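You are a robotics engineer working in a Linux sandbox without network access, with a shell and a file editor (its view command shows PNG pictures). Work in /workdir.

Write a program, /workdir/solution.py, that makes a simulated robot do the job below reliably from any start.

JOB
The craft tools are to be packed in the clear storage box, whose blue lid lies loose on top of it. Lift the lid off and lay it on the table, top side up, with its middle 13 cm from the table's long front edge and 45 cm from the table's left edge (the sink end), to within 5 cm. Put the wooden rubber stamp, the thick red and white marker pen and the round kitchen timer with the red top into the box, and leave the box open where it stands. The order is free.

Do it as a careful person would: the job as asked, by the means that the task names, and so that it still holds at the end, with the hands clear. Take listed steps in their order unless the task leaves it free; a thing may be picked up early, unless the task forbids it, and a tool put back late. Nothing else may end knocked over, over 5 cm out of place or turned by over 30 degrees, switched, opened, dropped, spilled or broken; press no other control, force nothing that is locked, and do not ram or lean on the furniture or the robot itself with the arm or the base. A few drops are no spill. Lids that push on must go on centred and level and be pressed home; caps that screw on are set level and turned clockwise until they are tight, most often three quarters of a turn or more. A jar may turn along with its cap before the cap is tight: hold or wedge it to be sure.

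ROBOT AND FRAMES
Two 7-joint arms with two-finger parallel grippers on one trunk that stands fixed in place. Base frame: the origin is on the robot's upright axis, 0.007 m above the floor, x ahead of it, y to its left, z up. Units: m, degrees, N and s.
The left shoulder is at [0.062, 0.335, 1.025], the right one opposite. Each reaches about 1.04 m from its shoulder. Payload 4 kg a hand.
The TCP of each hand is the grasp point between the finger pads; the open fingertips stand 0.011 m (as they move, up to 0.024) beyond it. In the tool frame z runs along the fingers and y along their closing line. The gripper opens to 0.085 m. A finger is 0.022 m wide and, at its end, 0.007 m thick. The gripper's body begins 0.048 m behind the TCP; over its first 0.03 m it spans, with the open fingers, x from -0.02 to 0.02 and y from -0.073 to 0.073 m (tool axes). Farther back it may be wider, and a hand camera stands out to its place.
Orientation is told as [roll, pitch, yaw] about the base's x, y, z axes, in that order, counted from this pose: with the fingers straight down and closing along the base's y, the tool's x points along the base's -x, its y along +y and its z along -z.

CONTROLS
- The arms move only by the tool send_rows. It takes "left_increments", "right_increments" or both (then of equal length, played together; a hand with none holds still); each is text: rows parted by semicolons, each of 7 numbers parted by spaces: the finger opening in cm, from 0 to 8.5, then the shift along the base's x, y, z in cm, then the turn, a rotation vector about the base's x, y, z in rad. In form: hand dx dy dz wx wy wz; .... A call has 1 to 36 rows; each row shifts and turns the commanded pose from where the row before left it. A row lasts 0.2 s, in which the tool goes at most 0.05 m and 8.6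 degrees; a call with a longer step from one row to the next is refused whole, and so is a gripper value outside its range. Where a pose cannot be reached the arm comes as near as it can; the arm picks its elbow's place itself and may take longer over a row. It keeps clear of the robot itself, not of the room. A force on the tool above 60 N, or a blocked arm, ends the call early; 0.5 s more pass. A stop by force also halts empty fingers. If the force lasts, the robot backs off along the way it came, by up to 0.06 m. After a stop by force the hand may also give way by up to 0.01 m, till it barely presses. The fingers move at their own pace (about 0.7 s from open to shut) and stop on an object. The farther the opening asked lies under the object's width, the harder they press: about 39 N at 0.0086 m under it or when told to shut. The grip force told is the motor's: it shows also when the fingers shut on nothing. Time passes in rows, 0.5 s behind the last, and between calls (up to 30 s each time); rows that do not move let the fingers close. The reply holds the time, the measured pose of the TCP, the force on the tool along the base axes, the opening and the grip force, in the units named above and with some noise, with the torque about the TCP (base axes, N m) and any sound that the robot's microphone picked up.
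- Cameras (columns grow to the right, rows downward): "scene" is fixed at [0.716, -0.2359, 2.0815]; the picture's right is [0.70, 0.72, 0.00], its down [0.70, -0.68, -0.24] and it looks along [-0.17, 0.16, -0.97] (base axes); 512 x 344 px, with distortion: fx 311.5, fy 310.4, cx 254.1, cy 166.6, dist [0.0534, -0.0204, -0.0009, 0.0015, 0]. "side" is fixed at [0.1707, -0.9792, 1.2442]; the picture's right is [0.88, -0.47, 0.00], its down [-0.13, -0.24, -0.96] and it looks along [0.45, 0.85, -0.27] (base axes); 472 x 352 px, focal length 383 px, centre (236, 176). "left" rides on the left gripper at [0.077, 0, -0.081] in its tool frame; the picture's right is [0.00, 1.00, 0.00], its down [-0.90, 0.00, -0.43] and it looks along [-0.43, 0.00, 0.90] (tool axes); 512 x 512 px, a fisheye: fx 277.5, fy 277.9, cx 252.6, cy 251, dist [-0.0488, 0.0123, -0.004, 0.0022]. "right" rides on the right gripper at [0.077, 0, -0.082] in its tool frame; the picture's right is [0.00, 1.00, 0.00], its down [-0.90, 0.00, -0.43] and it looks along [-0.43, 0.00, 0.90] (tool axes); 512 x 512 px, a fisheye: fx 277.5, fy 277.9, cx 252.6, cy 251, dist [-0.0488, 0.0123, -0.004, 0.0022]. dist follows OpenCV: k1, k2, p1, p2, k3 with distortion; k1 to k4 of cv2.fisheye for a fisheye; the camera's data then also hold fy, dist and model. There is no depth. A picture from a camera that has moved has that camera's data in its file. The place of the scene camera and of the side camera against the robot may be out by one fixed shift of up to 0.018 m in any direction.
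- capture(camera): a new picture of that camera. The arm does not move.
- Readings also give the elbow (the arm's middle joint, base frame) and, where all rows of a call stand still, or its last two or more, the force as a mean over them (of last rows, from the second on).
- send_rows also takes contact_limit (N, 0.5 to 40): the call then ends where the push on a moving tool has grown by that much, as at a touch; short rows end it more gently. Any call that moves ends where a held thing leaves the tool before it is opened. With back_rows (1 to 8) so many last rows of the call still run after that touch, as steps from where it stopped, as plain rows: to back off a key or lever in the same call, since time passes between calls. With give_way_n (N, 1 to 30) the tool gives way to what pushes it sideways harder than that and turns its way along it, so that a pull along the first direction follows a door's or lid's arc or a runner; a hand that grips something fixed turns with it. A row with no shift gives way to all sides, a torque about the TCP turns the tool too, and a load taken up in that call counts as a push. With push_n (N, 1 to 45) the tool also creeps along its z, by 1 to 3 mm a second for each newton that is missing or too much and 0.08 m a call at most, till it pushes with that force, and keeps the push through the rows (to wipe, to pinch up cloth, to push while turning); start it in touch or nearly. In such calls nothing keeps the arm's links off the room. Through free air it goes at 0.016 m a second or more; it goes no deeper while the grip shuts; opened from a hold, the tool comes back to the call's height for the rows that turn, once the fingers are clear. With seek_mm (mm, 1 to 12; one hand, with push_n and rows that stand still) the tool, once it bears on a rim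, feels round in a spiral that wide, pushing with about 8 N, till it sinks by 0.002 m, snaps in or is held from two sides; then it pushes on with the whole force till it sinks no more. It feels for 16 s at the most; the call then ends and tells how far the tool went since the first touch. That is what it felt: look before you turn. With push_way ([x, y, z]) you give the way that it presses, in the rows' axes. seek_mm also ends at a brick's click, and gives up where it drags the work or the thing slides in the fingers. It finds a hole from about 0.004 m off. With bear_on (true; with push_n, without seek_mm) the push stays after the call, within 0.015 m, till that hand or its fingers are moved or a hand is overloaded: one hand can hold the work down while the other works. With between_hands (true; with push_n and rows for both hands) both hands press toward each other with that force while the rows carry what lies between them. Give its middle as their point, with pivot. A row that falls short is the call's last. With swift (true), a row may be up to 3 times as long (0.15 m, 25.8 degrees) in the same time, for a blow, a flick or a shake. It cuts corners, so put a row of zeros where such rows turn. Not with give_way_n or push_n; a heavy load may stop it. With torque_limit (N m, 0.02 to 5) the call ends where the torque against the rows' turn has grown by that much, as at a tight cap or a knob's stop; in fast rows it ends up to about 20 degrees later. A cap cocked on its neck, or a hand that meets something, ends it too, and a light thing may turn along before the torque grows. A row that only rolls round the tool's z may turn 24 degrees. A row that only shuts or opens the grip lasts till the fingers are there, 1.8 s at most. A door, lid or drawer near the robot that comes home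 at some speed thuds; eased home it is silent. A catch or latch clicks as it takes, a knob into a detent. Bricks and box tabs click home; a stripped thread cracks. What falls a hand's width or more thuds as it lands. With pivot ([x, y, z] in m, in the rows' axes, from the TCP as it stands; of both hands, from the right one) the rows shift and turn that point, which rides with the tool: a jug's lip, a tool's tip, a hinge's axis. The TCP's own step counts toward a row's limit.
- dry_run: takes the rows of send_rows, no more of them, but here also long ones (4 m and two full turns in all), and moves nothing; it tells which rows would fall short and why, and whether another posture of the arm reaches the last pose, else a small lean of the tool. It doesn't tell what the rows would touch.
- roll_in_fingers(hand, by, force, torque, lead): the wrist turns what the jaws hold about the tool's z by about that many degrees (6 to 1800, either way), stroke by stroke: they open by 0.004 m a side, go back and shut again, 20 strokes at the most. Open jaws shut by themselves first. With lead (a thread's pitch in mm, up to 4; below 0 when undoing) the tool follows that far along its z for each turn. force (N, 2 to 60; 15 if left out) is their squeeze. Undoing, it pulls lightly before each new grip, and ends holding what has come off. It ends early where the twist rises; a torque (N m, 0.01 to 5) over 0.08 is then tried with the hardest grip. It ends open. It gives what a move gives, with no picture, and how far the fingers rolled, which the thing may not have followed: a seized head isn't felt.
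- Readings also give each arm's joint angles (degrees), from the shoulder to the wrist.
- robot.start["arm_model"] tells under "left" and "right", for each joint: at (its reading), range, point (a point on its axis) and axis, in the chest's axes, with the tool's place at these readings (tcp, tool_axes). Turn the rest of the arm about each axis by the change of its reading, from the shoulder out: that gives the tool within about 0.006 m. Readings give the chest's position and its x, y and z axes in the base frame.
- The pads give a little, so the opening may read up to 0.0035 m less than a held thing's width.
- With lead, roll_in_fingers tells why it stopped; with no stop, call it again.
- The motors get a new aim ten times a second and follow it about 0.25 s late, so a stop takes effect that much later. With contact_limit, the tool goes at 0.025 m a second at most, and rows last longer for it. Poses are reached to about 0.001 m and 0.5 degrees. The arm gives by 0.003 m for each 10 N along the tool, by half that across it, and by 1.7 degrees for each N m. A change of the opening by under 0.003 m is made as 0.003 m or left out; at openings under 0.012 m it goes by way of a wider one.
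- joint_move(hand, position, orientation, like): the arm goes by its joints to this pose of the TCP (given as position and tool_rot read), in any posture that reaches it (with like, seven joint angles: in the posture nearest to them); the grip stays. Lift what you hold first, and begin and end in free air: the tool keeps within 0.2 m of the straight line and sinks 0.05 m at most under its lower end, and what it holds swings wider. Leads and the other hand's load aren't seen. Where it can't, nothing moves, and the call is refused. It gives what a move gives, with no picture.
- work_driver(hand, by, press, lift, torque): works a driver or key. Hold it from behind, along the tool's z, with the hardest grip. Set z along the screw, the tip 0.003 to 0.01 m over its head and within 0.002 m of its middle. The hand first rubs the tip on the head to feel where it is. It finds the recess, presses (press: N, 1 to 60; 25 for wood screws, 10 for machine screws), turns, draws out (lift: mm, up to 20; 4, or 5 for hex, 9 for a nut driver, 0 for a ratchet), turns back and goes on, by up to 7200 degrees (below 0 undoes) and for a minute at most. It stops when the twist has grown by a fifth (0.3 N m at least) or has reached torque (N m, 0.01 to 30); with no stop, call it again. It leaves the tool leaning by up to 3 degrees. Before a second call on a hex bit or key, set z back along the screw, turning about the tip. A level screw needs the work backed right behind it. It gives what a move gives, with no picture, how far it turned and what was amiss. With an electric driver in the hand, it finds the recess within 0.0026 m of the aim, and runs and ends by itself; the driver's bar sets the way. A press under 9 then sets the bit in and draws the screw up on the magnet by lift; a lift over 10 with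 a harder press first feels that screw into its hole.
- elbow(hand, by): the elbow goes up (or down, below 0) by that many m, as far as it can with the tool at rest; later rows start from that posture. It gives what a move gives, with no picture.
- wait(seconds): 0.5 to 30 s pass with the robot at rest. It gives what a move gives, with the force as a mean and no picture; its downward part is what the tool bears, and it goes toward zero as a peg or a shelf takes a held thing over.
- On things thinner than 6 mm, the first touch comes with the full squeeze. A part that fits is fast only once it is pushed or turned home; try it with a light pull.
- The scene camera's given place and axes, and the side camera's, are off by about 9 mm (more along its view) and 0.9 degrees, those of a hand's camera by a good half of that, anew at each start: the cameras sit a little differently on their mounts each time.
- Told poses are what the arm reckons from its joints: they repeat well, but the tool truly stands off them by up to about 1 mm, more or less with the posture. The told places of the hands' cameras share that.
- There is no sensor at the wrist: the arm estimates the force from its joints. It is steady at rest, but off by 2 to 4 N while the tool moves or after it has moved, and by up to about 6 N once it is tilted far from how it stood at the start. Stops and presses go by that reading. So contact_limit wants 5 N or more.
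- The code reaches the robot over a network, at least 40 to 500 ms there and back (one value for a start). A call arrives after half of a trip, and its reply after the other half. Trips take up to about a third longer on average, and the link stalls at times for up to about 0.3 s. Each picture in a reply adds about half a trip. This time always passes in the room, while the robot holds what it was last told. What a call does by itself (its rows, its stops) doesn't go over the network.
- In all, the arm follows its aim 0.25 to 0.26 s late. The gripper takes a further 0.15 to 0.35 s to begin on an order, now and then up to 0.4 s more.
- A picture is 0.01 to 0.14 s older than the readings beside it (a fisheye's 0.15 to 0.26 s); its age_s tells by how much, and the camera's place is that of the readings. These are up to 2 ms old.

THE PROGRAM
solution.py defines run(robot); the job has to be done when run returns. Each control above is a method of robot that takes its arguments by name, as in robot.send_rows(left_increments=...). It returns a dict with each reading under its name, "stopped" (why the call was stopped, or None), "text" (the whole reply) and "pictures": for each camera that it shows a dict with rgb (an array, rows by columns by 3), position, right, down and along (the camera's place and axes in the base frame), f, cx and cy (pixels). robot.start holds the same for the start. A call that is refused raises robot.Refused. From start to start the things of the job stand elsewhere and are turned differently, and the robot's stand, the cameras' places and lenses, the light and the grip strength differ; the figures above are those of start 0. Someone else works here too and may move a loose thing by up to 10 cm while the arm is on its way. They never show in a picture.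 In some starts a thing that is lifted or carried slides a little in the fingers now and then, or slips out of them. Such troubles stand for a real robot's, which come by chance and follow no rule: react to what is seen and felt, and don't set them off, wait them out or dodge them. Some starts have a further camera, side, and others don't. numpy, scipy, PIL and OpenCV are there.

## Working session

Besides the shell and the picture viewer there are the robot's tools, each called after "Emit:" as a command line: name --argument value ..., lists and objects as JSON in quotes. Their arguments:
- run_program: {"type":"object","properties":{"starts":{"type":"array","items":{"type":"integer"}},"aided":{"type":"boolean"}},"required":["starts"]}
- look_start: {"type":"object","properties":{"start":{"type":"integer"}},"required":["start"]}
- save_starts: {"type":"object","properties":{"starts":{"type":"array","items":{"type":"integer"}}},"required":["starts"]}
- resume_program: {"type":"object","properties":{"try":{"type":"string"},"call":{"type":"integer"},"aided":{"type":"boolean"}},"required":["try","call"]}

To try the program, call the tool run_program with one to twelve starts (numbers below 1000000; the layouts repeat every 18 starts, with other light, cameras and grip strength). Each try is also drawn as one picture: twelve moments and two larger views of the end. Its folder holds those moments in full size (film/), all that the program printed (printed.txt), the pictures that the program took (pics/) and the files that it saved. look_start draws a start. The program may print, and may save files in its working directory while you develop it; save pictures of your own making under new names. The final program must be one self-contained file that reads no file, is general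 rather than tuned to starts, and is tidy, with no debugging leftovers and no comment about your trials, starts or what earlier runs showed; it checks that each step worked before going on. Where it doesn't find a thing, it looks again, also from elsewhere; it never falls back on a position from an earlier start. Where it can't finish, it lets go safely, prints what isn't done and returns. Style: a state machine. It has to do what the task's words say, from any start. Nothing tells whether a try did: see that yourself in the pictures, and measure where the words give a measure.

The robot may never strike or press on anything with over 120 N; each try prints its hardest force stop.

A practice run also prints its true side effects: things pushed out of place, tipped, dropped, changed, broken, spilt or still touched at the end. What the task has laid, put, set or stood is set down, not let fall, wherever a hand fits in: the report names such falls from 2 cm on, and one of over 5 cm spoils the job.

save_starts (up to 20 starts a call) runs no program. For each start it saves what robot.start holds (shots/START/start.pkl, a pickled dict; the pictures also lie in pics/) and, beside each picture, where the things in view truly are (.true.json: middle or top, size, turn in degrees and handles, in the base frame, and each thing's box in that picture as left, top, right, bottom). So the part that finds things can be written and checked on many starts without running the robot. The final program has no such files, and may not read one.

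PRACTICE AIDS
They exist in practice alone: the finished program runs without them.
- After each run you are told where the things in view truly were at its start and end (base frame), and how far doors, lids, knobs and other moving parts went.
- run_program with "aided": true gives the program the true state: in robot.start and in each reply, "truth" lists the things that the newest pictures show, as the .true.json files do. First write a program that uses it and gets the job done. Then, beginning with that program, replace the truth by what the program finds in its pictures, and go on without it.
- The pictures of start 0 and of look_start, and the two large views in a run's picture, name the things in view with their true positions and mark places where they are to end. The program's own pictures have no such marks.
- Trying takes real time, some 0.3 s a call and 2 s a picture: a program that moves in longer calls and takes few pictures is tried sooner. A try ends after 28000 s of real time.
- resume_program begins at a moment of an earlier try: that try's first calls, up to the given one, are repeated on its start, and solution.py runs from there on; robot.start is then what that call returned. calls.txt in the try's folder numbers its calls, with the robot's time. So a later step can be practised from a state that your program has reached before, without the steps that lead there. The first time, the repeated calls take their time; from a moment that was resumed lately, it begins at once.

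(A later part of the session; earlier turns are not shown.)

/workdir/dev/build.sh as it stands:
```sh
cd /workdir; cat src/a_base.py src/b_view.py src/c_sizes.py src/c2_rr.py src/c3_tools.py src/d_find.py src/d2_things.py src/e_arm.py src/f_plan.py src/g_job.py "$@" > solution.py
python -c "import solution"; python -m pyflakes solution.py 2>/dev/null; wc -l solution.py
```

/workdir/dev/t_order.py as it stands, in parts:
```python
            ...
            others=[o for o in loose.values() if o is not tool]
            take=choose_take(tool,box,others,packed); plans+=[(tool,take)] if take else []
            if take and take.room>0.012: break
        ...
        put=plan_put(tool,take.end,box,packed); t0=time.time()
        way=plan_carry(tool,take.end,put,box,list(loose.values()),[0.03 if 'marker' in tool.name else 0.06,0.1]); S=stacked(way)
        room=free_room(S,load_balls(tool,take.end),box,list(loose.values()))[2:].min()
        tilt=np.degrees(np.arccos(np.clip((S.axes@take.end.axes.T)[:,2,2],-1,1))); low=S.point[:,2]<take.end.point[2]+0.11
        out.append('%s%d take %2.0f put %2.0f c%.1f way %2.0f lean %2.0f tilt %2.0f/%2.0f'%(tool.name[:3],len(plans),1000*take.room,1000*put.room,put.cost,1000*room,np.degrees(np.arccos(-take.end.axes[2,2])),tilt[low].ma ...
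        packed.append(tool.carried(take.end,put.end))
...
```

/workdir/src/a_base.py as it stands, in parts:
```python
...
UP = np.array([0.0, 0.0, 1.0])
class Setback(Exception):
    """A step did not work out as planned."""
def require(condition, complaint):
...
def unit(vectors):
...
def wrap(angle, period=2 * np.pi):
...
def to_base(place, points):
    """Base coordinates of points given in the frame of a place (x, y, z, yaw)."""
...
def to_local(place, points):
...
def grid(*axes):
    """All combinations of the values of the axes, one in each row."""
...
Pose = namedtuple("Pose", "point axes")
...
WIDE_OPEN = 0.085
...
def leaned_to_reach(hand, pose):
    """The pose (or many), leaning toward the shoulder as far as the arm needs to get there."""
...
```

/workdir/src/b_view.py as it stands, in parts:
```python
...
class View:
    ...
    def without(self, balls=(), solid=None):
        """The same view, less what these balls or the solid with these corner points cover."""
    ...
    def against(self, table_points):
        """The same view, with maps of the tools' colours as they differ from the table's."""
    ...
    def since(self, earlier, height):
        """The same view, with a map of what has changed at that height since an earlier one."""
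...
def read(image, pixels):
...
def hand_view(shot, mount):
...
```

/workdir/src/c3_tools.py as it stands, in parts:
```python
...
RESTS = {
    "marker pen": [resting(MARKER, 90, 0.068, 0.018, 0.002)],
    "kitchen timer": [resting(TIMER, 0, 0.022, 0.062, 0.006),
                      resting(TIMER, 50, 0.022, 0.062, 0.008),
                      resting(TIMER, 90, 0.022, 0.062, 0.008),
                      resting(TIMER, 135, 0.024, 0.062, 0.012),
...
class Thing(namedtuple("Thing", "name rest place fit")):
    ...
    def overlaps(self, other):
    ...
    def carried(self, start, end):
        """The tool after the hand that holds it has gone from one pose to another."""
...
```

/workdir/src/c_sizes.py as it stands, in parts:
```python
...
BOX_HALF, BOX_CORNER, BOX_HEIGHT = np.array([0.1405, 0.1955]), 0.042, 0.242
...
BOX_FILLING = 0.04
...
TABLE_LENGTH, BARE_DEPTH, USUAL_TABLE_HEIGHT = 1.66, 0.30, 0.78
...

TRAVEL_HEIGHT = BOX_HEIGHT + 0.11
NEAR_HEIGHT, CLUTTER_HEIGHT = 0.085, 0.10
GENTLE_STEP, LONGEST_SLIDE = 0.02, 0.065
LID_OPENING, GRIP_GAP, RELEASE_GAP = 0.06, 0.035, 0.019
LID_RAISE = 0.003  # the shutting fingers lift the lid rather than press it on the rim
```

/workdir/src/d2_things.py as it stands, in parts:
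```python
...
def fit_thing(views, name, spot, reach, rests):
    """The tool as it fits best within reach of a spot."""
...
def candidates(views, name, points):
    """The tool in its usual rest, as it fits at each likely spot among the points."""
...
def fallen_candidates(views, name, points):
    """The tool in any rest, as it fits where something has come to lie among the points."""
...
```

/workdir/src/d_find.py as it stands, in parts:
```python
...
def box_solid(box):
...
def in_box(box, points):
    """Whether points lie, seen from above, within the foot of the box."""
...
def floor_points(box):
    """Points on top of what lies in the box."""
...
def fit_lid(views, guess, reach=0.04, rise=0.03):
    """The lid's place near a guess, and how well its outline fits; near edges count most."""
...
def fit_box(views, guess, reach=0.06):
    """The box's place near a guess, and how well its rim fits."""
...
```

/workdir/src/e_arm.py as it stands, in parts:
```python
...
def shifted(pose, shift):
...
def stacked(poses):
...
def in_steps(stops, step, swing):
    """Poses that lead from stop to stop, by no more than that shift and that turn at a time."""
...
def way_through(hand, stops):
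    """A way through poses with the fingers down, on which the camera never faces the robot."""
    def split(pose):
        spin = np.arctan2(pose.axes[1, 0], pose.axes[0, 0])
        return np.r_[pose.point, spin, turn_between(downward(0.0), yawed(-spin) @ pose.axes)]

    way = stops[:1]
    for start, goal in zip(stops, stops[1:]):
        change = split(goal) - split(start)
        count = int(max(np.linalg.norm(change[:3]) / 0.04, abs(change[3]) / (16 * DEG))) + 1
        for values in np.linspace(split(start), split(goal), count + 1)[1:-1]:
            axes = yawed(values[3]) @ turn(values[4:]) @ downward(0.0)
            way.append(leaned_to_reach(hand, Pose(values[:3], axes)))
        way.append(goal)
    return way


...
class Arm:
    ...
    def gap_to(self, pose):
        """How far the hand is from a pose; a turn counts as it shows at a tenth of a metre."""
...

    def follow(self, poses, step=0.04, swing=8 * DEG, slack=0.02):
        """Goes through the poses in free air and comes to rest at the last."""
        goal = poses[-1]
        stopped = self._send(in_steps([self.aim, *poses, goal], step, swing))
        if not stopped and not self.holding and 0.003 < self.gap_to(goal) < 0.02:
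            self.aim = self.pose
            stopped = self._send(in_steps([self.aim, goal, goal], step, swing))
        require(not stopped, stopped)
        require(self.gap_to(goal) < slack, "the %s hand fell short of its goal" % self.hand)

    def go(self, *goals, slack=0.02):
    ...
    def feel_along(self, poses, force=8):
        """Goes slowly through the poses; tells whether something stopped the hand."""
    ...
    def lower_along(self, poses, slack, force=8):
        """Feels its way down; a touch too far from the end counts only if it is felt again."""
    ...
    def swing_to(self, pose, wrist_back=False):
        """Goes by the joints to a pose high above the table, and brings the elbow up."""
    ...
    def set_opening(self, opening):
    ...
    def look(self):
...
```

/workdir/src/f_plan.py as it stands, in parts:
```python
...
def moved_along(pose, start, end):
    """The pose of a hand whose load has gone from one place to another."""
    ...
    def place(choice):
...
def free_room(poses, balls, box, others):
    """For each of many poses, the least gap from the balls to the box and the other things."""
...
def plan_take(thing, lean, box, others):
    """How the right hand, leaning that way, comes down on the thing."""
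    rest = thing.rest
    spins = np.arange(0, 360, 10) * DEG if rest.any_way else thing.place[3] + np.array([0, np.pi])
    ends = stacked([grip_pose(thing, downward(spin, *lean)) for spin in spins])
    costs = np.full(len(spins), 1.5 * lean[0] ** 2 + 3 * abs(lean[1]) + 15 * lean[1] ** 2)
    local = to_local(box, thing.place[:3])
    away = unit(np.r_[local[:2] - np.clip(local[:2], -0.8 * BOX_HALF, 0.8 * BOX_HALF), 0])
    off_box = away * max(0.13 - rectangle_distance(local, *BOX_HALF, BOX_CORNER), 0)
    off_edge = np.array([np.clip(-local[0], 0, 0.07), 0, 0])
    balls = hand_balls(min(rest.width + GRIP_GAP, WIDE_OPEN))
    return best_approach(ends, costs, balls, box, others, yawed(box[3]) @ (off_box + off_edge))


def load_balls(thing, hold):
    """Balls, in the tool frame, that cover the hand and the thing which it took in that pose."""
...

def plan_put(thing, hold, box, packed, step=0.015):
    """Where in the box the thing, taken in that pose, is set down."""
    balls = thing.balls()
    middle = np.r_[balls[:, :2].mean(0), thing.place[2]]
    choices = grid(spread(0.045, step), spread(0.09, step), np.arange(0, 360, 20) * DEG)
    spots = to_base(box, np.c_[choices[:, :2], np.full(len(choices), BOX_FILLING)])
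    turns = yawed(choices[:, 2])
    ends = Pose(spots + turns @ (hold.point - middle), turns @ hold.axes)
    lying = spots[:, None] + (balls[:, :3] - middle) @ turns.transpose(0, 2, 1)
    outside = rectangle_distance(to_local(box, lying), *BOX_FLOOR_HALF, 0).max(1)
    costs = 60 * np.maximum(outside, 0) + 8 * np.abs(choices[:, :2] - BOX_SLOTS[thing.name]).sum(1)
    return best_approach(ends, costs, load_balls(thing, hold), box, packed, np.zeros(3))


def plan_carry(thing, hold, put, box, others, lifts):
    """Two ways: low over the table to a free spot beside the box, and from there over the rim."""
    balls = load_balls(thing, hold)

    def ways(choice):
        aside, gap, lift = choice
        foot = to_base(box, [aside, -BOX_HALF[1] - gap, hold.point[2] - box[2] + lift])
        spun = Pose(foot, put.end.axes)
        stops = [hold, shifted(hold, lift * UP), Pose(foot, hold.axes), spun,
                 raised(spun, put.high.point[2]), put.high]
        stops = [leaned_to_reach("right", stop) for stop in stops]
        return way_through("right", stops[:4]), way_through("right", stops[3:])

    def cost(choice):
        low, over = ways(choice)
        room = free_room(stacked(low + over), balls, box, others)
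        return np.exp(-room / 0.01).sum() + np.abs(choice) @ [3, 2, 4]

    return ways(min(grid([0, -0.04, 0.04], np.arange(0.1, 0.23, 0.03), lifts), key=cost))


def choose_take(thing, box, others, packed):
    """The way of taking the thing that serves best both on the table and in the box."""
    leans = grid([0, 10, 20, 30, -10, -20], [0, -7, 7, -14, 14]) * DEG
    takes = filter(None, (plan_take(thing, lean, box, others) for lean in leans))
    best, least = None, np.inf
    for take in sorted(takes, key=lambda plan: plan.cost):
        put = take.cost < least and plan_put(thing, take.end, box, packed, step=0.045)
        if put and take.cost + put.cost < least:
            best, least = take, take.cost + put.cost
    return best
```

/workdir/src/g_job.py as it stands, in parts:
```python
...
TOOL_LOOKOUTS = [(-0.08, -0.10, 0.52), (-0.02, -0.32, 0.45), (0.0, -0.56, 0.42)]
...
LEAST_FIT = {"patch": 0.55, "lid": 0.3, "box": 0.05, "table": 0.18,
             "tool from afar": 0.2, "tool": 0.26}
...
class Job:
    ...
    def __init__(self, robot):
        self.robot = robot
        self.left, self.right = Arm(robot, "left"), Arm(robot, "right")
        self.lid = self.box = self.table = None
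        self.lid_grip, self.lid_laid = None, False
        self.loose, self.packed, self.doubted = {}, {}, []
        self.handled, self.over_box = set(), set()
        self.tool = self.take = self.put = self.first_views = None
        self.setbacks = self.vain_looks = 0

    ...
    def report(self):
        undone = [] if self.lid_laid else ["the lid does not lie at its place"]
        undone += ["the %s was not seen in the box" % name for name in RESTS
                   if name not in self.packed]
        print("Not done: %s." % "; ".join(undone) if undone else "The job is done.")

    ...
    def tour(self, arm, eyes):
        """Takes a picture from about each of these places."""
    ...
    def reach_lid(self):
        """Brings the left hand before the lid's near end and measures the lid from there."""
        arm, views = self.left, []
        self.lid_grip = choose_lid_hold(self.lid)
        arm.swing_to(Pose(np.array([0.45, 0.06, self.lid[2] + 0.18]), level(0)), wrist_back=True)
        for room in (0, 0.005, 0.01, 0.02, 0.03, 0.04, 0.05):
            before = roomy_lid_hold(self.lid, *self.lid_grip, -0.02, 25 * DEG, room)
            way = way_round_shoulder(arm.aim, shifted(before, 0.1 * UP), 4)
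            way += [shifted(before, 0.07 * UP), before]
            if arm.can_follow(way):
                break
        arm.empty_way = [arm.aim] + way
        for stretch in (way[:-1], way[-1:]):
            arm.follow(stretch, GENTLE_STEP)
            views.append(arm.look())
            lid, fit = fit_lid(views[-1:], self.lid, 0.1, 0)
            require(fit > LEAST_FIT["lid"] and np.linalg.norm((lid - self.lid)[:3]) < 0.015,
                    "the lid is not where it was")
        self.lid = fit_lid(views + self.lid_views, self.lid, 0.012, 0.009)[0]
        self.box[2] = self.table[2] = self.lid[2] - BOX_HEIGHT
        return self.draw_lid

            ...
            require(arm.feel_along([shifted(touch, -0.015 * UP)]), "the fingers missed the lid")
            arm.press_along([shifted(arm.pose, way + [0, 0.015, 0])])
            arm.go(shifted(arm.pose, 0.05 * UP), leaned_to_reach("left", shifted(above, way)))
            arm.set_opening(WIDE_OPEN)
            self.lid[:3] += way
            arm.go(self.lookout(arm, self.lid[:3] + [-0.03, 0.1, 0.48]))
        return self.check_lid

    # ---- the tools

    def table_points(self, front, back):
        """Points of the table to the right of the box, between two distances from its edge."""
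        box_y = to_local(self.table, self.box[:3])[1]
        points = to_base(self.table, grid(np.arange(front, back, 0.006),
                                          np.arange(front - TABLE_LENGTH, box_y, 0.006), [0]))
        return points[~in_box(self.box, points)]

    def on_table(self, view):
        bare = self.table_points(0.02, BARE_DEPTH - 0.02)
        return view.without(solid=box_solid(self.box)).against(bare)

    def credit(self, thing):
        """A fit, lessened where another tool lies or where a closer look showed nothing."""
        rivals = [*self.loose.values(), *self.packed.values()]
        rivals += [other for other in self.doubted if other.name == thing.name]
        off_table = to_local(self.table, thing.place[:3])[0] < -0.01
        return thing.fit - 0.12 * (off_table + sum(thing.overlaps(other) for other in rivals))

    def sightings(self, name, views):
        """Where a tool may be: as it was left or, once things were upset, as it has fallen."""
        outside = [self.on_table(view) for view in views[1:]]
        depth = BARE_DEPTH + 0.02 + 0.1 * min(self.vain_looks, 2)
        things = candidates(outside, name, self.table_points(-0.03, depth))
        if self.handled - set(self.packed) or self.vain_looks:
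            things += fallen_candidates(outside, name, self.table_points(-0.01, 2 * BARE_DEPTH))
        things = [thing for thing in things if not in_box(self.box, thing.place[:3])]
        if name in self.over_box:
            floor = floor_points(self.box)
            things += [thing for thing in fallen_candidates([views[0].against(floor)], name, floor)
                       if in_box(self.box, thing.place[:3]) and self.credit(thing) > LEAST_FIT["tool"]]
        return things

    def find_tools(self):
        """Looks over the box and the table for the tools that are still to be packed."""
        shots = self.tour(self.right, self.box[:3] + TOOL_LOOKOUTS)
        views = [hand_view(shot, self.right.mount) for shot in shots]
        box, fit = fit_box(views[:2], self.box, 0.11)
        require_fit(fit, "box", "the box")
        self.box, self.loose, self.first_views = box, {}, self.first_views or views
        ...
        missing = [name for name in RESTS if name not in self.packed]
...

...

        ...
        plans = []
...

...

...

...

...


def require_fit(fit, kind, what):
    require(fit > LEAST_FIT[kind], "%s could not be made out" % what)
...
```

```bash
cd /workdir && python - <<'E'
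p='src/e_arm.py'; s=open(p).read()
s=s.replace("np.linalg.norm(change[:3]) / 0.04,","np.linalg.norm(change[:3]) / FULL_STEP,")
s=s.replace("def follow(self, poses, step=0.04,","def follow(self, poses, step=FULL_STEP,")
open(p,'w').write(s)
p='src/c_sizes.py'; s=open(p).read()
s=s.replace("BOX_HEIGHT + 0.11","BOX_HEIGHT + 0.10").replace("GENTLE_STEP, LONGEST_SLIDE = 0.02, 0.065\n","FULL_STEP, GENTLE_STEP = 0.049, 0.02\nLONGEST_SLIDE = 0.065  # of a thing in the fingers\n")
open(p,'w').write(s)
p='src/f_plan.py'; s=open(p).read()
a=s.index('def plan_carry('); b=s.index('def choose_take(')
s=s[:a]+'''def plan_carry(thing, hold, put, box, others, lifts):
    """Two ways: low over the table to a free spot beside the box, and from there over the rim."""
    balls, hang = load_balls(thing, hold), hold.point[2] - thing.place[2]

    def beside(aside, gap, height, axes):
        point = to_base(box, [aside, -BOX_HALF[1] - gap, hang + height])
        return leaned_to_reach("right", Pose(point, axes))

    def ways(choice):
        aside, gap, top_gap, lift = choice
        lifted = leaned_to_reach("right", shifted(hold, lift * UP))
        foot, spun = (beside(aside, gap, lift, pose.axes) for pose in (hold, put.end))
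        top = beside(aside, top_gap, BOX_HEIGHT + 0.045, put.end.axes)
        return (way_through("right", [hold, lifted, foot, spun]),
                way_through("right", [spun, top, put.high]))

    def cost(choice):
        low, over = ways(choice)
        room = free_room(stacked(in_steps(low + over, 0.025, np.inf)), balls, box, others)
        return np.exp(-room / 0.008).sum() + np.abs(choice) @ [3, 2, 4, 4]

    choices = grid([0, -0.04, 0.04], np.arange(0.1, 0.23, 0.03), [0.06, 0.08, 0.11], lifts)
    return ways(min(choices, key=cost))


'''+s[b:]
s=s.replace('''    away = unit(np.r_[local[:2] - np.clip(local[:2], -0.8 * BOX_HALF, 0.8 * BOX_HALF), 0])
''','''    away = unit(np.r_[local[:2] - np.clip(local[:2], -0.85 * BOX_HALF, 0.85 * BOX_HALF), 0])
''')
open(p,'w').write(s)
p='src/g_job.py'; s=open(p).read()
s=s.replace("fit_lid(views[-1:], self.lid, 0.1, 0)","fit_lid(views, self.lid, 0.1, 0)")
a=s.index('    # ---- the tools'); b=s.index('def require_fit(')
s=s[:a]+'''    # ---- the tools

    def table_points(self, front, back):
        """Points of the table to the right of the box, between two distances from its edge."""
        box_y = to_local(self.table, self.box[:3])[1]
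        points = to_base(self.table, grid(np.arange(front, back, 0.006),
                                          np.arange(front - TABLE_LENGTH, box_y, 0.006), [0]))
        return points[~in_box(self.box, points)]

    def of_table(self, view):
        bare = self.table_points(0.02, BARE_DEPTH - 0.02)
        return view.without(solid=box_solid(self.box)).against(bare)

    def of_box(self, view):
        return view.against(floor_points(self.box))

    def boxed(self, thing):
        return in_box(self.box, thing.place[:3])

    def others(self, thing):
        return [other for other in [*self.loose.values(), *self.packed.values()]
                if other.name != thing.name]

    def credit(self, thing):
        """A fit, lessened where another tool lies or where a closer look showed nothing."""
        rivals = self.others(thing) + [other for other in self.doubted if other.name == thing.name]
        off_table = to_local(self.table, thing.place[:3])[0] < -0.01
        return thing.fit - 0.12 * (off_table + sum(thing.overlaps(other) for other in rivals))

    def sightings(self, name, views):
        """Where a tool may be: as it was left or, once things were upset, as it has fallen."""
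        outside = [self.of_table(view) for view in views[1:]]
        depth = BARE_DEPTH + 0.02 + 0.1 * min(self.vain_looks, 2)
        things = candidates(outside, name, self.table_points(-0.03, depth))
        if self.handled - set(self.packed) or self.vain_looks:
            things += fallen_candidates(outside, name, self.table_points(-0.01, 2 * BARE_DEPTH))
        things = [thing for thing in things if not self.boxed(thing)]
        if name in self.over_box:
            inside = fallen_candidates([self.of_box(views[0])], name, floor_points(self.box))
            things += filter(self.boxed, inside)
        return things

    def find_tools(self):
        """Looks over the box and the table for the tools that are still to be packed."""
        missing = [name for name in RESTS if name not in self.packed]
        if not missing:
            return self.check_lid
        shots = self.tour(self.right, self.box[:3] + TOOL_LOOKOUTS)
        views = [hand_view(shot, self.right.mount) for shot in shots]
        box, fit = fit_box(views[:2], self.box, 0.11)
        require_fit(fit, "box", "the box")
        self.box, self.loose, self.first_views = box, {}, self.first_views or views
        views = [view.since(first, box[2] + 0.01) for view, first in zip(views, self.first_views)]
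        for name in missing:
            best = max(self.sightings(name, views), key=self.credit, default=None)
            if best and self.credit(best) > LEAST_FIT["tool from afar"]:
                self.loose[name] = best
        require(self.loose, "the %s could not be made out" % " and the ".join(missing))
        return self.choose_tool

    def choose_tool(self):
        """Picks the tool nearest to the box that leaves the hand enough room, or the roomiest."""
        plans = []
        for tool in sorted(self.loose.values(), key=lambda tool: -tool.place[1]):
            take = choose_take(tool, self.box, self.others(tool))
            plans += [(tool, take)] if take and take.room > -0.006 else []
            if take and take.room > 0.012:
                break
        require(plans, "the hand cannot get at the " + " or the ".join(self.loose))
        self.tool, self.take = max(plans, key=lambda plan: plan[1].room)
        return self.reach_tool

    def reach_tool(self):
        """Comes down over the tool and measures it from there."""
        arm, tool, take = self.right, self.tool, self.take
        arm.swing_to(take.high)
        views = [arm.look()]
        arm.empty_way = way_through("right", [take.high, take.near])
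        arm.follow(arm.empty_way[1:])
        views = list(map(self.of_box if self.boxed(tool) else self.of_table, views + [arm.look()]))
        rests = RESTS[tool.name] if self.setbacks else [tool.rest]
        seen = fit_thing(views, tool.name, tool.place[:3], 0.025, rests)
        if seen.fit < LEAST_FIT["tool"]:
            self.doubted.append(tool)
            raise Setback("the %s is not where it seemed to be" % tool.name)
        change = np.r_[(seen.place - tool.place)[:3], wrap(seen.place[3] - tool.place[3], np.pi)]
        self.tool = self.loose[tool.name] = seen
        if seen.rest is not tool.rest or np.linalg.norm(change * [1, 1, 1, 0.06]) > 0.02:
            arm.go(take.high)
            return self.choose_tool
        end, near = (moved_along(pose, tool.place, tool.place + change)
                     for pose in (take.end, take.near))
        self.take = take._replace(end=end, near=leaned_to_reach("right", near))
        return self.grip_tool

    def grip_tool(self):
        arm, tool, take = self.right, self.tool, self.take
        self.handled.add(tool.name)
        arm.empty_way[-1:] = [take.near, take.end]
        arm.asked_opening = min(tool.rest.width + GRIP_GAP, WIDE_OPEN)
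        arm.follow([take.near])
        if arm.feel_along([take.end]):
            require(arm.gap_to(take.end) < 0.01, "the fingers struck on something")
            arm.follow([shifted(arm.aim, 0.006 * UP)])
        arm.set_opening(0)
        require(abs(arm.opening - tool.rest.width + 0.002) < 0.008,
                "the fingers missed the %s" % tool.name)
        self.vain_looks = 0
        return self.carry_tool

    def ways_to_box(self, hold):
        """The low and the high part of the way from the grip to above the tool's place."""
        tool, take, put = self.tool, self.take, self.put
        if self.boxed(tool):
            return [hold, take.near], way_through("right", [take.near, take.high, put.high])
        lifts = [CLUTTER_HEIGHT]
        if to_local(self.table, tool.balls()[:, :3])[:, 0].max() < BARE_DEPTH:
            lifts.append(tool.rest.balls[:, 2:].sum(1).max() - tool.rest.tip_height + 0.01)
        return plan_carry(tool, hold, put, self.box, self.others(tool), lifts)

    def carry_tool(self):
        """Takes the tool low over the table to the box, and up over the rim."""
        arm, tool, hold = self.right, self.tool, self.right.aim
        self.put = plan_put(tool, hold, self.box, self.others(tool))
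        require(self.put, "the box is out of reach")
        low, over = self.ways_to_box(hold)
        arm.load_way = low + over
        for way, step in ((low, GENTLE_STEP), (over, FULL_STEP)):
            arm.follow(way[1:], step)
            require(arm.holding, "the %s slipped out of the hand" % tool.name)
        self.tool = tool.carried(hold, self.put.end)
        return self.set_tool_down

    def set_tool_down(self):
        """Lowers the tool into the box till it bears, lets go, and sees that it stayed there."""
        arm, tool, put = self.right, self.tool, self.put
        down = way_through("right", [put.high, put.near, put.end])
        arm.load_way += down[1:]
        arm.lower_along(down + [shifted(put.end, -BOX_FILLING * UP)], BOX_FILLING + LONGEST_SLIDE)
        arm.empty_way, arm.load_way = down, []
        arm.set_opening(max(arm.opening, tool.rest.width) + RELEASE_GAP)
        arm.follow([put.near], GENTLE_STEP)
        view = self.of_box(arm.look())
        arm.go(put.high)
        arm.set_opening(WIDE_OPEN)
        seen = fit_thing([view], tool.name, tool.place[:3], 0.04, RESTS[tool.name])
        require(seen.fit > LEAST_FIT["tool from afar"],
                "the %s is not where it was set down" % tool.name)
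        self.packed[tool.name] = seen
        return self.find_tools


'''+s[b:]
s=s.replace('''        undone += ["the %s was not seen in the box" % name for name in RESTS
''','''        undone += ["the %s was not set down in the box" % name for name in RESTS
''').replace("self.lid_grip, self.lid_laid = None, False","self.lid_views, self.lid_grip, self.lid_laid = [], None, False")
open(p,'w').write(s)
p='src/f_plan.py'; s=open(p).read()
s=s.replace("def choose_take(thing, box, others, packed):","def choose_take(thing, box, others):").replace("plan_put(thing, take.end, box, packed, step=0.045)","plan_put(thing, take.end, box, others, step=0.045)").replace("def plan_put(thing, hold, box, packed, step","def plan_put(thing, hold, box, others, step").replace("box, packed, np.zeros(3))","box, others, np.zeros(3))")
open(p,'w').write(s)
p='dev/t_order.py'; s=open(p).read()
s=s.replace("choose_take(tool,box,others,packed)","choose_take(tool,box,others+packed)").replace("way=plan_carry(","lo,ov=plan_carry(").replace("; S=stacked(way)","; S=stacked(in_steps(lo+ov,0.01,0.1))").replace("[2:].min()","[5:].min()")
s=s.replace("c%.1f way","%s way").replace("put.cost,","'%.1fs'%(time.time()-t0)+str([round(100*x) for x in(to_local(box,ov[0].point)[0],-to_local(box,ov[0].point)[1]-BOX_HALF[1],min(-to_local(box,p.point)[1]-BOX_HALF[1] for p in ov if p.point[2]<take.end.point[2]+BOX_HEIGHT+.0451))]),")
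open(p,'w').write(s)
E
bash dev/build.sh dev/spy.py; bash dev/run2.sh dev/t_order.py | sed 's/take//g; s/lean/l/g; s/tilt/t/g'
```

```text
1553 solution.py
 0 mar1  44 put 51 0.7s[0, 22, 6] way 24 l  0 t  0/19 | rub1  77 put 30 0.5s[0, 13, -26] way 29 l 10 t  2/20 | kit1  300 put 18 0.6s[0, 22, 6] way 36 l 10 t  0/16
 2 kit1  55 put 37 0.5s[0, 16, 6] way 35 l  0 t  0/ 3 | mar1  75 put 33 0.5s[0, 13, 6] way 31 l 10 t  0/ 7 | rub1  137 put 24 0.6s[0, 16, -29] way 29 l 20 t  1/17
 4 rub1  33 put 39 0.6s[0, 10, -27] way 29 l 10 t  0/18 | kit1  85 put 30 0.6s[0, 16, 6] way 36 l  0 t  0/ 4 | mar1  366 put 17 0.6s[0, 19, 8] way 29 l  0 t  0/19
 6 rub1  56 put 37 0.6s[0, 10, -29] way 30 l 10 t  0/14 | mar1  78 put 34 0.5s[0, 13, 8] way 42 l 10 t  0/ 0 | kit1  279 put 28 0.6s[0, 19, 6] way 37 l  0 t  0/ 1
 8 mar1  55 put 48 0.7s[-4, 19, 8] way 26 l  0 t  0/ 0 | kit1  100 put 23 0.6s[0, 19, 6] way 30 l 20 t  0/ 0 | rub1  269 put 18 0.6s[0, 13, -27] way 31 l  0 t  0/ 6
10 kit1  52 put 28 0.6s[0, 16, 6] way 31 l 10 t  0/17 | mar1  31 put 37 0.5s[0, 16, 8] way 39 l 20 t  0/16 | rub1  253 put 17 0.6s[0, 13, -29] way 29 l  0 t  1/20
12 rub1  47 put 29 0.6s[0, 13, -27] way 30 l 10 t  0/17 | mar1  45 put 40 0.6s[0, 13, 8] way 29 l 10 t  0/ 9 | kit1  322 put 21 0.6s[0, 22, 8] way 33 l 20 t  0/15
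14 kit1  73 put 31 0.5s[0, 13, 6] way 32 l 10 t  0/16 | rub1  121 put 38 0.7s[0, 10, -27] way 30 l 30 t  0/17 | mar1  345 put  9 0.6s[0, 13, 8] way 32 l 17 t  0/20
16 kit1  36 put 36 0.7s[0, 22, 6] way 35 l 10 t  1/19 | rub1  30 put 40 0.6s[0, 13, -27] way 30 l 20 t  0/12 | mar1  137 put 12 0.5s[0, 16, 6] way 31 l 10 t  0/20
 1 kit1  44 put 39 0.6s[4, 13, 8] way 35 l  0 t  0/ 0 | rub1  122 put 43 0.6s[0, 13, -26] way 31 l  0 t  0/ 0 | mar1  220 put 17 0.6s[0, 16, 11] way 43 l 12 t  0/ 0
 3 rub1  40 put 47 0.7s[0, 10, -27] way 31 l 10 t  2/20 | mar1  52 put 38 0.5s[0, 13, 8] way 36 l 10 t  0/ 5 | kit1  269 put 18 0.6s[0, 22, 8] way 27 l 20 t  0/13
 5 rub1  57 put 32 0.7s[0, 13, -27] way 30 l 20 t  0/11 | kit1  154 put 36 0.6s[0, 16, 6] way 35 l  0 t  0/ 5 | mar1  236 put 18 0.7s[0, 16, 11] way 44 l 12 t  0/ 8
 7 kit1  48 put 30 0.5s[0, 16, 6] way 36 l  0 t  0/ 9 | mar1  59 put 32 0.5s[0, 13, 6] way 34 l 10 t  0/11 | rub1  284 put 24 0.6s[0, 10, -29] way 29 l 20 t  1/13
 9 kit1  40 put 26 0.7s[0, 19, 6] way 36 l 10 t  2/18 | rub1  70 put 40 0.6s[0, 13, -27] way 30 l 10 t  0/15 | mar1  340 put 18 0.7s[0, 13, 6] way 30 l 12 t  0/ 9
11 rub1  38 put 26 0.6s[0, 16, -27] way 30 l 20 t  1/17 | kit1  44 put 34 0.6s[0, 22, 6] way 36 l 10 t  2/23 | mar1  332 put 14 0.6s[0, 16, 6] way 42 l 10 t  0/18
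13 kit2  41 put 38 0.5s[0, 19, 6] way 35 l  0 t  0/ 0 | mar1  57 put 32 0.5s[0, 10, 8] way 27 l  0 t  0/ 9 | rub1  137 put 26 0.6s[0, 13, -29] way 30 l 30 t  0/ 0
15 rub1  47 put 40 0.6s[0, 13, -27] way 30 l 10 t  0/12 | mar1  109 put 45 0.7s[0, 13, 8] way 32 l 10 t  0/ 0 | kit1  244 put 22 0.6s[0, 19, 6] way 34 l 20 t  0/ 0
17 rub1  41 put 40 0.6s[0, 13, -27] way 27 l 10 t  0/ 9 | kit1  79 put 29 0.5s[0, 16, 6] way 36 l  0 t  0/ 0 | mar1  269 put 17 0.6s[0, 19, 8] way 29 l  0 t  0/ 9
```

```bash
cd /workdir && wc -l src/*.py solution.py && cat src/a_base.py src/b_view.py src/c_sizes.py
```

```text
   199 src/a_base.py
   198 src/b_view.py
    15 src/c2_rr.py
    71 src/c3_tools.py
    22 src/c_sizes.py
   116 src/d2_things.py
    94 src/d_find.py
   182 src/e_arm.py
   226 src/f_plan.py
   386 src/g_job.py
  1553 solution.py
  3062 total
"""Packs the stamp, the marker and the timer into the storage box.

The left hand takes the lid by its overhanging end and lays it on the table;
the right hand then sets the three tools down in the box, one at a time.
Everything is found by fitting known shapes to the pictures of the hand
cameras.  Lengths are in metres, angles in radians, places in the base frame.
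"""
import copy
from collections import namedtuple
from functools import partial

import cv2
import numpy as np
from scipy import ndimage
from scipy.spatial.transform import Rotation

DEG = np.pi / 180
UP = np.array([0.0, 0.0, 1.0])


class Setback(Exception):
    """A step did not work out as planned."""


def require(condition, complaint):
    if not condition:
        raise Setback(complaint)


# ---------------------------------------------------------------- geometry

def turn(vector):
    """Rotation matrix of a rotation vector."""
    return Rotation.from_rotvec(vector).as_matrix()


def turn_between(start, end):
    """Rotation vector that leads from one orientation to another."""
    return Rotation.from_matrix(end @ start.T).as_rotvec()


def yawed(angle):
    """Rotation matrices about the upright, for one angle or many."""
    c, s = np.cos(angle), np.sin(angle)
    o = np.zeros_like(c)
    return np.stack([c, -s, o, s, c, o, o, o, o + 1], -1).reshape(np.shape(c) + (3, 3))


def unit(vectors):
    return vectors / (np.linalg.norm(vectors, axis=-1, keepdims=True) + 1e-12)


def wrap(angle, period=2 * np.pi):
    return (angle + period / 2) % period - period / 2


def to_base(place, points):
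    """Base coordinates of points given in the frame of a place (x, y, z, yaw)."""
    return np.asarray(points) @ yawed(place[3]).T + place[:3]


def to_local(place, points):
    return (np.asarray(points) - place[:3]) @ yawed(place[3])


def grid(*axes):
    """All combinations of the values of the axes, one in each row."""
    return np.stack(np.meshgrid(*axes, indexing="ij"), -1).reshape(-1, len(axes)).astype(float)


def spread(reach, step):
    """Evenly spaced values from -reach to reach."""
    count = int(round(reach / step))
    return np.arange(-count, count + 1) * step


def rectangle_distance(points, half_x, half_y, radius):
    """Signed distance, seen from above, to a rectangle with round corners."""
    dx = np.abs(points[..., 0]) - half_x + radius
    dy = np.abs(points[..., 1]) - half_y + radius
    return (np.hypot(np.maximum(dx, 0), np.maximum(dy, 0))
            + np.minimum(np.maximum(dx, dy), 0) - radius)


def climb(score, start, steps, halvings=4):
    """Pattern search for the best parameters; score rates many rows at once."""
    best, steps = np.array(start, float), np.array(steps, float)
    moves = grid(*[(0, -1, 1) if step else (0,) for step in steps])
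    moves = moves[np.abs(moves).sum(1) <= 3]
    for _ in range(halvings + 1):
        for _ in range(8):
            values = score(best + moves * steps)
            best = best + moves[values.argmax()] * steps
            if values.argmax() == 0:
                break
        steps /= 2
    return best, float(values.max())


def search(score, guesses, steps, tries=3):
    """Best parameters and their score: a blurred look at all guesses, a sharp one at the best."""
    parts = np.array_split(guesses, len(guesses) // 2000 + 1)
    values = np.concatenate([score(part, 2.5) for part in parts])
    fits = []
    for _ in range(tries):
        guess = guesses[values.argmax()]
        values[(np.abs(guesses - guess) <= 3 * np.array(steps)).all(1)] = -np.inf
        rough, _ = climb(lambda rows: score(rows, 1.5), guess, steps, 0)
        fits.append(climb(lambda rows: score(rows, 0), rough, np.divide(steps, 2), 2))
    return max(fits, key=lambda fit: fit[1])


# ------------------------------------------------------- the robot's build

Pose = namedtuple("Pose", "point axes")

FINGERS_DOWN = np.diag([-1.0, 1.0, -1.0])
SIDE = {"left": 1, "right": -1}
SHOULDER = {hand: np.array([0.06, 0.33 * side, 1.025]) for hand, side in SIDE.items()}
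UPPER_ARM, FOREARM, HAND_LENGTH = 0.421, 0.314, 0.310
FULL_REACH = 0.712
CAMERA_PLACE, NEAREST_EYE = np.array([0.077, 0, -0.081]), 0.32
WIDE_OPEN = 0.085


def tip_length(opening):
    """How far the fingertips stand beyond the TCP."""
    return np.interp(opening, [0, 0.02, 0.04, 0.06, 0.075, 0.085],
                     [0.024, 0.0237, 0.022, 0.0185, 0.0145, 0.011])


def finger_balls(opening):
    """Balls (x, y, z, radius in the tool frame) that cover fingers and palm."""
    tip, half = tip_length(opening), opening / 2
    balls = [(0, y, -0.070, 0.022) for y in (-0.022, 0, 0.022)]
    for side in (-1, 1):
        balls += [(x, side * (half + 0.004), tip - back, 0.006)
                  for x in (-0.006, 0.006) for back in (0.004, 0.012, 0.020, 0.028)]
        balls += [(0, side * (half + 0.008), tip - 0.040, 0.015),
                  (0, side * (half + 0.020), tip - 0.058, 0.014),
                  (0, side * (half + 0.012) / 2, -0.055, 0.020),
                  (0, side * (half / 2 + 0.040), -0.068, 0.014),
                  (0, side * 0.052, -0.088, 0.018)]
    return np.array(balls + [(0, 0, -0.105, 0.044)])


def hand_balls(opening):
    """Balls that cover the whole hand, with its camera, up to the wrist."""
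    camera = [(0.083, y, -0.094, 0.024) for y in (-0.008, 0.008)] + [(0.058, 0, -0.125, 0.024)]
    collar = [(0.052, y, -0.162, 0.022) for y in (-0.028, 0, 0.028)]
    wrist = [(0, 0, z, 0.045) for z in np.arange(-0.13, -0.28, -0.025)]
    joint = [(0, 0, -HAND_LENGTH, 0.06)]
    return np.vstack([finger_balls(opening), camera, collar, wrist, joint])


def wrist_of(pose):
    return pose.point - HAND_LENGTH * pose.axes[..., 2]


def downward(spin, tilt=0.0, sway=0.0):
    """Fingers down, the camera toward spin; tilt swings the fingers toward that side."""
    return yawed(spin) @ turn([sway, 0, 0]) @ turn([0, -tilt, 0]) @ np.diag([1.0, -1.0, -1.0])


def level(heading, dip=0.0):
    """Fingers level, one above the other, with the camera on their left."""
    return yawed(heading) @ turn([0, dip, 0]) @ np.array([[0.0, 0, 1], [1, 0, 0], [0, 1, 0]])


def posture(hand, pose, wrist_back=False):
    """Joint angles that reach a pose with the elbow up."""
    wrist = wrist_of(pose) - SHOULDER[hand]
    bearing = np.arctan2(wrist[1], wrist[0])
    cosine = (wrist @ wrist - UPPER_ARM ** 2 - FOREARM ** 2) / (2 * UPPER_ARM * FOREARM)
    elbow = np.arccos(np.clip(cosine, -1, 1))
    lift = (np.arctan2(np.hypot(*wrist[:2]), wrist[2])
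            - np.arctan2(FOREARM * np.sin(elbow), UPPER_ARM + FOREARM * np.cos(elbow)))
    rest = (yawed(bearing) @ turn([0, lift + elbow, 0])).T @ pose.axes @ yawed(np.pi)
    sign = -1 if wrist_back else 1
    twist = np.arctan2(sign * rest[1, 2], sign * rest[0, 2])
    bend = sign * np.arccos(np.clip(rest[2, 2], -1, 1))
    roll = np.arctan2(sign * rest[2, 1], -sign * rest[2, 0])
    side = SIDE[hand]
    return np.array([-side * bearing, lift, 0, elbow, side * twist, bend, side * roll])


def leaned_to_reach(hand, pose):
    """The pose (or many), leaning toward the shoulder as far as the arm needs to get there."""
    line = pose.point - SHOULDER[hand]
    far = np.linalg.norm(line, axis=-1)
    reach = FULL_REACH - 0.1 * np.clip(pose.point[..., 2] - 0.95, 0, 0.3)
    allowed = np.arccos(np.clip(
        (far ** 2 + HAND_LENGTH ** 2 - reach ** 2) / (2 * far * HAND_LENGTH), -1, 1))
    fingers = pose.axes[..., 2]
    excess = np.arccos(np.clip((fingers * unit(line)).sum(-1), -1, 1)) - allowed
    lean = unit(np.cross(fingers, line)) * np.maximum(excess, 0)[..., None]
    return Pose(pose.point, turn(lean) @ pose.axes)


# ---------------------------------------------------------------- pictures

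class View:
    """One picture, with its camera and with maps of its edges and colours."""

    def __init__(self, picture, mount=np.zeros(4)):
        told = np.array([picture["right"], picture["down"], picture["along"]], float)
        self.eye = np.array(picture["position"], float) + mount[:3] @ told
        self.axes = yawed(mount[3]).T @ told
        self.focal = np.array([picture["f"], picture.get("fy", picture["f"])])
        self.centre = np.array([picture["cx"], picture["cy"]])
        self.fisheye = picture.get("model") == "fisheye"
        dist = list(picture.get("dist", [0] * 5))
        self.lens = dist[::-1] + [1] if self.fisheye else [dist[4], dist[1], dist[0], 1]

        self.rgb = np.asarray(picture["rgb"])
        rows, columns = self.rgb.shape[:2]
        self.pixels = np.stack(np.meshgrid(np.arange(columns), np.arange(rows)), -1)
        self.clear = np.zeros((rows, columns), np.float32)
        self.clear[2:-2, 2:-2] = 1
        if self.fisheye:
            self.clear *= np.linalg.norm((self.pixels - self.centre) / self.focal, axis=-1) < 1.03

        self.tone = np.log(cv2.GaussianBlur(self.rgb.astype(np.float32), (0, 0), 0.9) + 12)
        red, green, blue = self.tone.transpose(2, 0, 1)
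        self.maps = {"edges": self._edge_field(),
                     "blue": ramp(blue - red, -0.05, 0.35) * ramp(blue - green, 0.0, 0.22)}
        self._hide(self.clear == 0)

    def _edge_field(self):
        """Edge strength (0 to 1) and twice the edge normal's angle, as complex numbers."""
        slope = (cv2.Scharr(self.tone, -1, 1, 0) + 1j * cv2.Scharr(self.tone, -1, 0, 1)) / 32
        power = (np.abs(slope) ** 2).mean(-1)
        grain = max(4 * np.percentile(power[self.clear > 0], 40), 0.008 ** 2)
        sharp = ramp(power / (cv2.GaussianBlur(power, (0, 0), 2) + 1e-9), 0.7, 1.5)
        return sharp * (slope ** 2).mean(-1) / (cv2.dilate(power, np.ones((5, 5))) + grain)

    def _hide(self, mask):
        self.clear = self.clear * ~mask
        self.maps = {name: image * ~mask for name, image in self.maps.items()}
        self._blurred = {}

    def without(self, balls=(), solid=None):
        """The same view, less what these balls or the solid with these corner points cover."""
        mask = np.zeros(self.clear.shape, np.uint8)
        if solid is not None:
            hull = cv2.convexHull(self.project(solid).round().astype(np.int32))
            mask = cv2.dilate(cv2.fillConvexPoly(mask, hull, 1), np.ones((7, 7)))
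        rays = self.rays(self.pixels) if len(balls) else None
        for ball in balls:
            line = ball[:3] - self.eye
            mask |= rays @ line > np.sqrt(max(line @ line - (ball[3] + 0.002) ** 2, 0))
        view = copy.copy(self)
        view._hide(mask > 0)
        return view

    def against(self, table_points):
        """The same view, with maps of the tools' colours as they differ from the table's."""
        spots = self.project(table_points[self.sees(table_points) > 0.99]).astype(int)
        table = self.tone[spots[:, 1], spots[:, 0]] if len(spots) else self.tone[self.clear > 0]
        red, green, blue = (self.tone - np.median(table, 0)).transpose(2, 0, 1)
        pale = ramp(green, -1.5, -1.1) * ramp(red - green, -0.55, -0.35) * self.clear
        view = copy.copy(self)
        view.maps = dict(self.maps, red=ramp(red - green, 0.17, 0.4) * self.clear,
                         white=ramp(blue - red, 0.08, 0.25) * pale,
                         plain=ramp(green - red, -0.6, -0.4) * pale)
        return view

    def since(self, earlier, height):
        """The same view, with a map of what has changed at that height since an earlier one."""
        rays = self.rays(self.pixels)
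        points = self.eye + rays * (height - self.eye[2]) / np.minimum(rays[..., 2:], -0.05)
        pixels = earlier.project(points).astype(np.float32)
        shared = self.clear * read(earlier.clear, pixels)
        change = self.tone - cv2.remap(earlier.tone, pixels, None, cv2.INTER_LINEAR)
        change = cv2.GaussianBlur(change - np.median(change[shared > 0.99], 0), (0, 0), 1.5)
        view = copy.copy(self)
        view.maps = dict(self.maps, new=ramp(np.linalg.norm(change, axis=-1), 0.12, 0.3) * shared)
        return view

    def edges(self, blur):
        if blur not in self._blurred:
            self._blurred[blur] = ndimage.gaussian_filter(self.maps["edges"], blur) * (1 + blur / 3)
        return self._blurred[blur]

    def project(self, points):
        seen = (points - self.eye) @ self.axes.T
        aside = np.hypot(seen[..., 0], seen[..., 1]) + 1e-12
        angle = np.arctan2(aside, seen[..., 2])
        size = angle if self.fisheye else np.tan(np.minimum(angle, 1.5))
        size = size * np.polyval(self.lens, np.minimum(size ** 2, 1.5))
        return seen[..., :2] * (size / aside)[..., None] * self.focal + self.centre

    def rays(self, pixels):
        offset = (np.asarray(pixels, float) - self.centre) / self.focal
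        size = shown = np.linalg.norm(offset, axis=-1, keepdims=True) + 1e-12
        for _ in range(3):
            size = shown / np.polyval(self.lens, np.minimum(size ** 2, 1.5))
        angle = size if self.fisheye else np.arctan(size)
        return np.concatenate([offset / shown * np.sin(angle), np.cos(angle)], -1) @ self.axes

    def sees(self, points):
        return read(self.clear, self.project(points))

    def colour(self, name, points):
        """From 1 where the points have that colour to -1 where they have another; 0 if unseen."""
        pixels = self.project(points)
        return 2 * read(self.maps[name], pixels) - read(self.clear, pixels)

    def trace(self, points, tangents):
        pixels = self.project(points)
        return Trace(self, pixels, self.project(points + 1e-4 * tangents) - pixels)


class Trace:
    """The edges of a shape as they would lie in a view: pixels, and the way along each."""

    def __init__(self, view, pixels, ways):
        self.view, self.pixels = view, pixels
        self.right = unit(ways)[..., ::-1] * [-1, 1]

    def seen(self, aside=0):
        return read(self.view.clear, self.pixels + aside * self.right)

    def match(self, blur, aside=0):
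        """How well the picture has such an edge, so many pixels to the right: -1 to 1."""
        field = read(self.view.edges(blur), self.pixels + aside * self.right)
        return (field * (self.right[..., 0] - 1j * self.right[..., 1]) ** 2).real

    def step(self, colour, aside):
        """By how much a colour is stronger on the left of the edge than on its right."""
        image = self.view.maps[colour]
        left, right = (read(image, self.pixels + side * self.right) for side in (-aside, aside))
        return (left - right) * self.seen(aside)


def read(image, pixels):
    return ndimage.map_coordinates(image, [pixels[..., 1], pixels[..., 0]], order=1)


def ramp(values, low, high):
    return np.clip((values - low) / (high - low), 0, 1)


def strokes(segments, count):
    """Points and tangents along straight segments, given by their ends."""
    start, end = np.array(segments, float).transpose(1, 0, 2)[:, :, None]
    points = start + (end - start) * ((np.arange(count) + 0.5) / count)[:, None]
    return points.reshape(-1, 3), np.repeat(unit(end - start)[:, 0], count, 0)


def placed(places, points, *directions):
    """Points and directions of a shape in the base frame, for each of many places."""
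    axes = yawed(-places[:, 3])
    return [points @ axes + places[:, None, :3]] + [part @ axes for part in directions]


def pad_edges(opening):
    """Points and tangents on the edges of the finger pads that the hand's camera sees."""
    segments = []
    for side in (-1, 1):
        face, inner, outer = side * (opening / 2 + np.array([0, 0.0017, 0.007]))
        flank = [(0.011, inner, 0.0073), (0.011, outer, 0.0073),
                 (0.011, outer, -0.027), (0.011, inner, -0.027)]
        segments += zip(flank, flank[1:] + flank[:1])
        segments += [((0.008, face, 0.0095), (-0.008, face, 0.0095)),
                     ((-0.010, face, 0.0075), (-0.010, face, -0.020))]
    return strokes(segments, 8)


def find_mount(shots):
    """Shift and roll of a hand's camera on its mount, from where it sees its own fingers."""
    views = [View(shot.picture) for shot in shots]

    def score(mounts, blur):
        total = 0
        for view, shot in zip(views, shots):
            points, tangents = [part @ shot.pose.axes.T for part in pad_edges(shot.opening)]
            seen = (points + shot.pose.point - view.eye) @ view.axes.T - mounts[:, None, :3]
            seen = view.eye + seen @ yawed(mounts[:, 3]) @ view.axes
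            total += view.trace(seen, tangents).match(blur).mean(1)
        return total / len(views)

    mounts = grid(spread(0.014, 0.002), spread(0.014, 0.002), spread(0.024, 0.003), [0])
    return search(score, mounts, [0.001, 0.001, 0.0015, 0.01], tries=4)[0]


Shot = namedtuple("Shot", "picture pose opening")


def balls_at(pose, balls):
    return np.c_[balls[:, :3] @ pose.axes.T + pose.point, balls[:, 3]]


def hand_view(shot, mount):
    return View(shot.picture, mount).without(balls_at(shot.pose, finger_balls(shot.opening)))


# --------------------------------------------------- the things of the job

# Lid: x along its length.  Box: y along its length.  Both from their underside.
LID_HALF, LID_CORNER, LID_HEIGHT = np.array([0.200, 0.145]), 0.045, 0.0235
BOX_HALF, BOX_CORNER, BOX_HEIGHT = np.array([0.1405, 0.1955]), 0.042, 0.242
BOX_WALL_INSET = [0.036, 0.011]
BOX_FLOOR_HALF = np.array([0.055, 0.095])
BOX_FILLING = 0.04
BOX_SLOTS = {"marker pen": (0, 0), "kitchen timer": (-0.03, -0.09), "rubber stamp": (-0.03, 0.09)}

# Table: from its front left corner, x away from the robot, y to the left.
TABLE_LENGTH, BARE_DEPTH, USUAL_TABLE_HEIGHT = 1.66, 0.30, 0.78
LID_GOAL, LID_SLACK = np.array([0.13, -0.45, 0.0]), 0.042

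TRAVEL_HEIGHT = BOX_HEIGHT + 0.10
NEAR_HEIGHT, CLUTTER_HEIGHT = 0.085, 0.10
FULL_STEP, GENTLE_STEP = 0.049, 0.02
LONGEST_SLIDE = 0.065  # of a thing in the fingers
LID_OPENING, GRIP_GAP, RELEASE_GAP = 0.06, 0.035, 0.019
LID_RAISE = 0.003  # the shutting fingers lift the lid rather than press it on the rim
```

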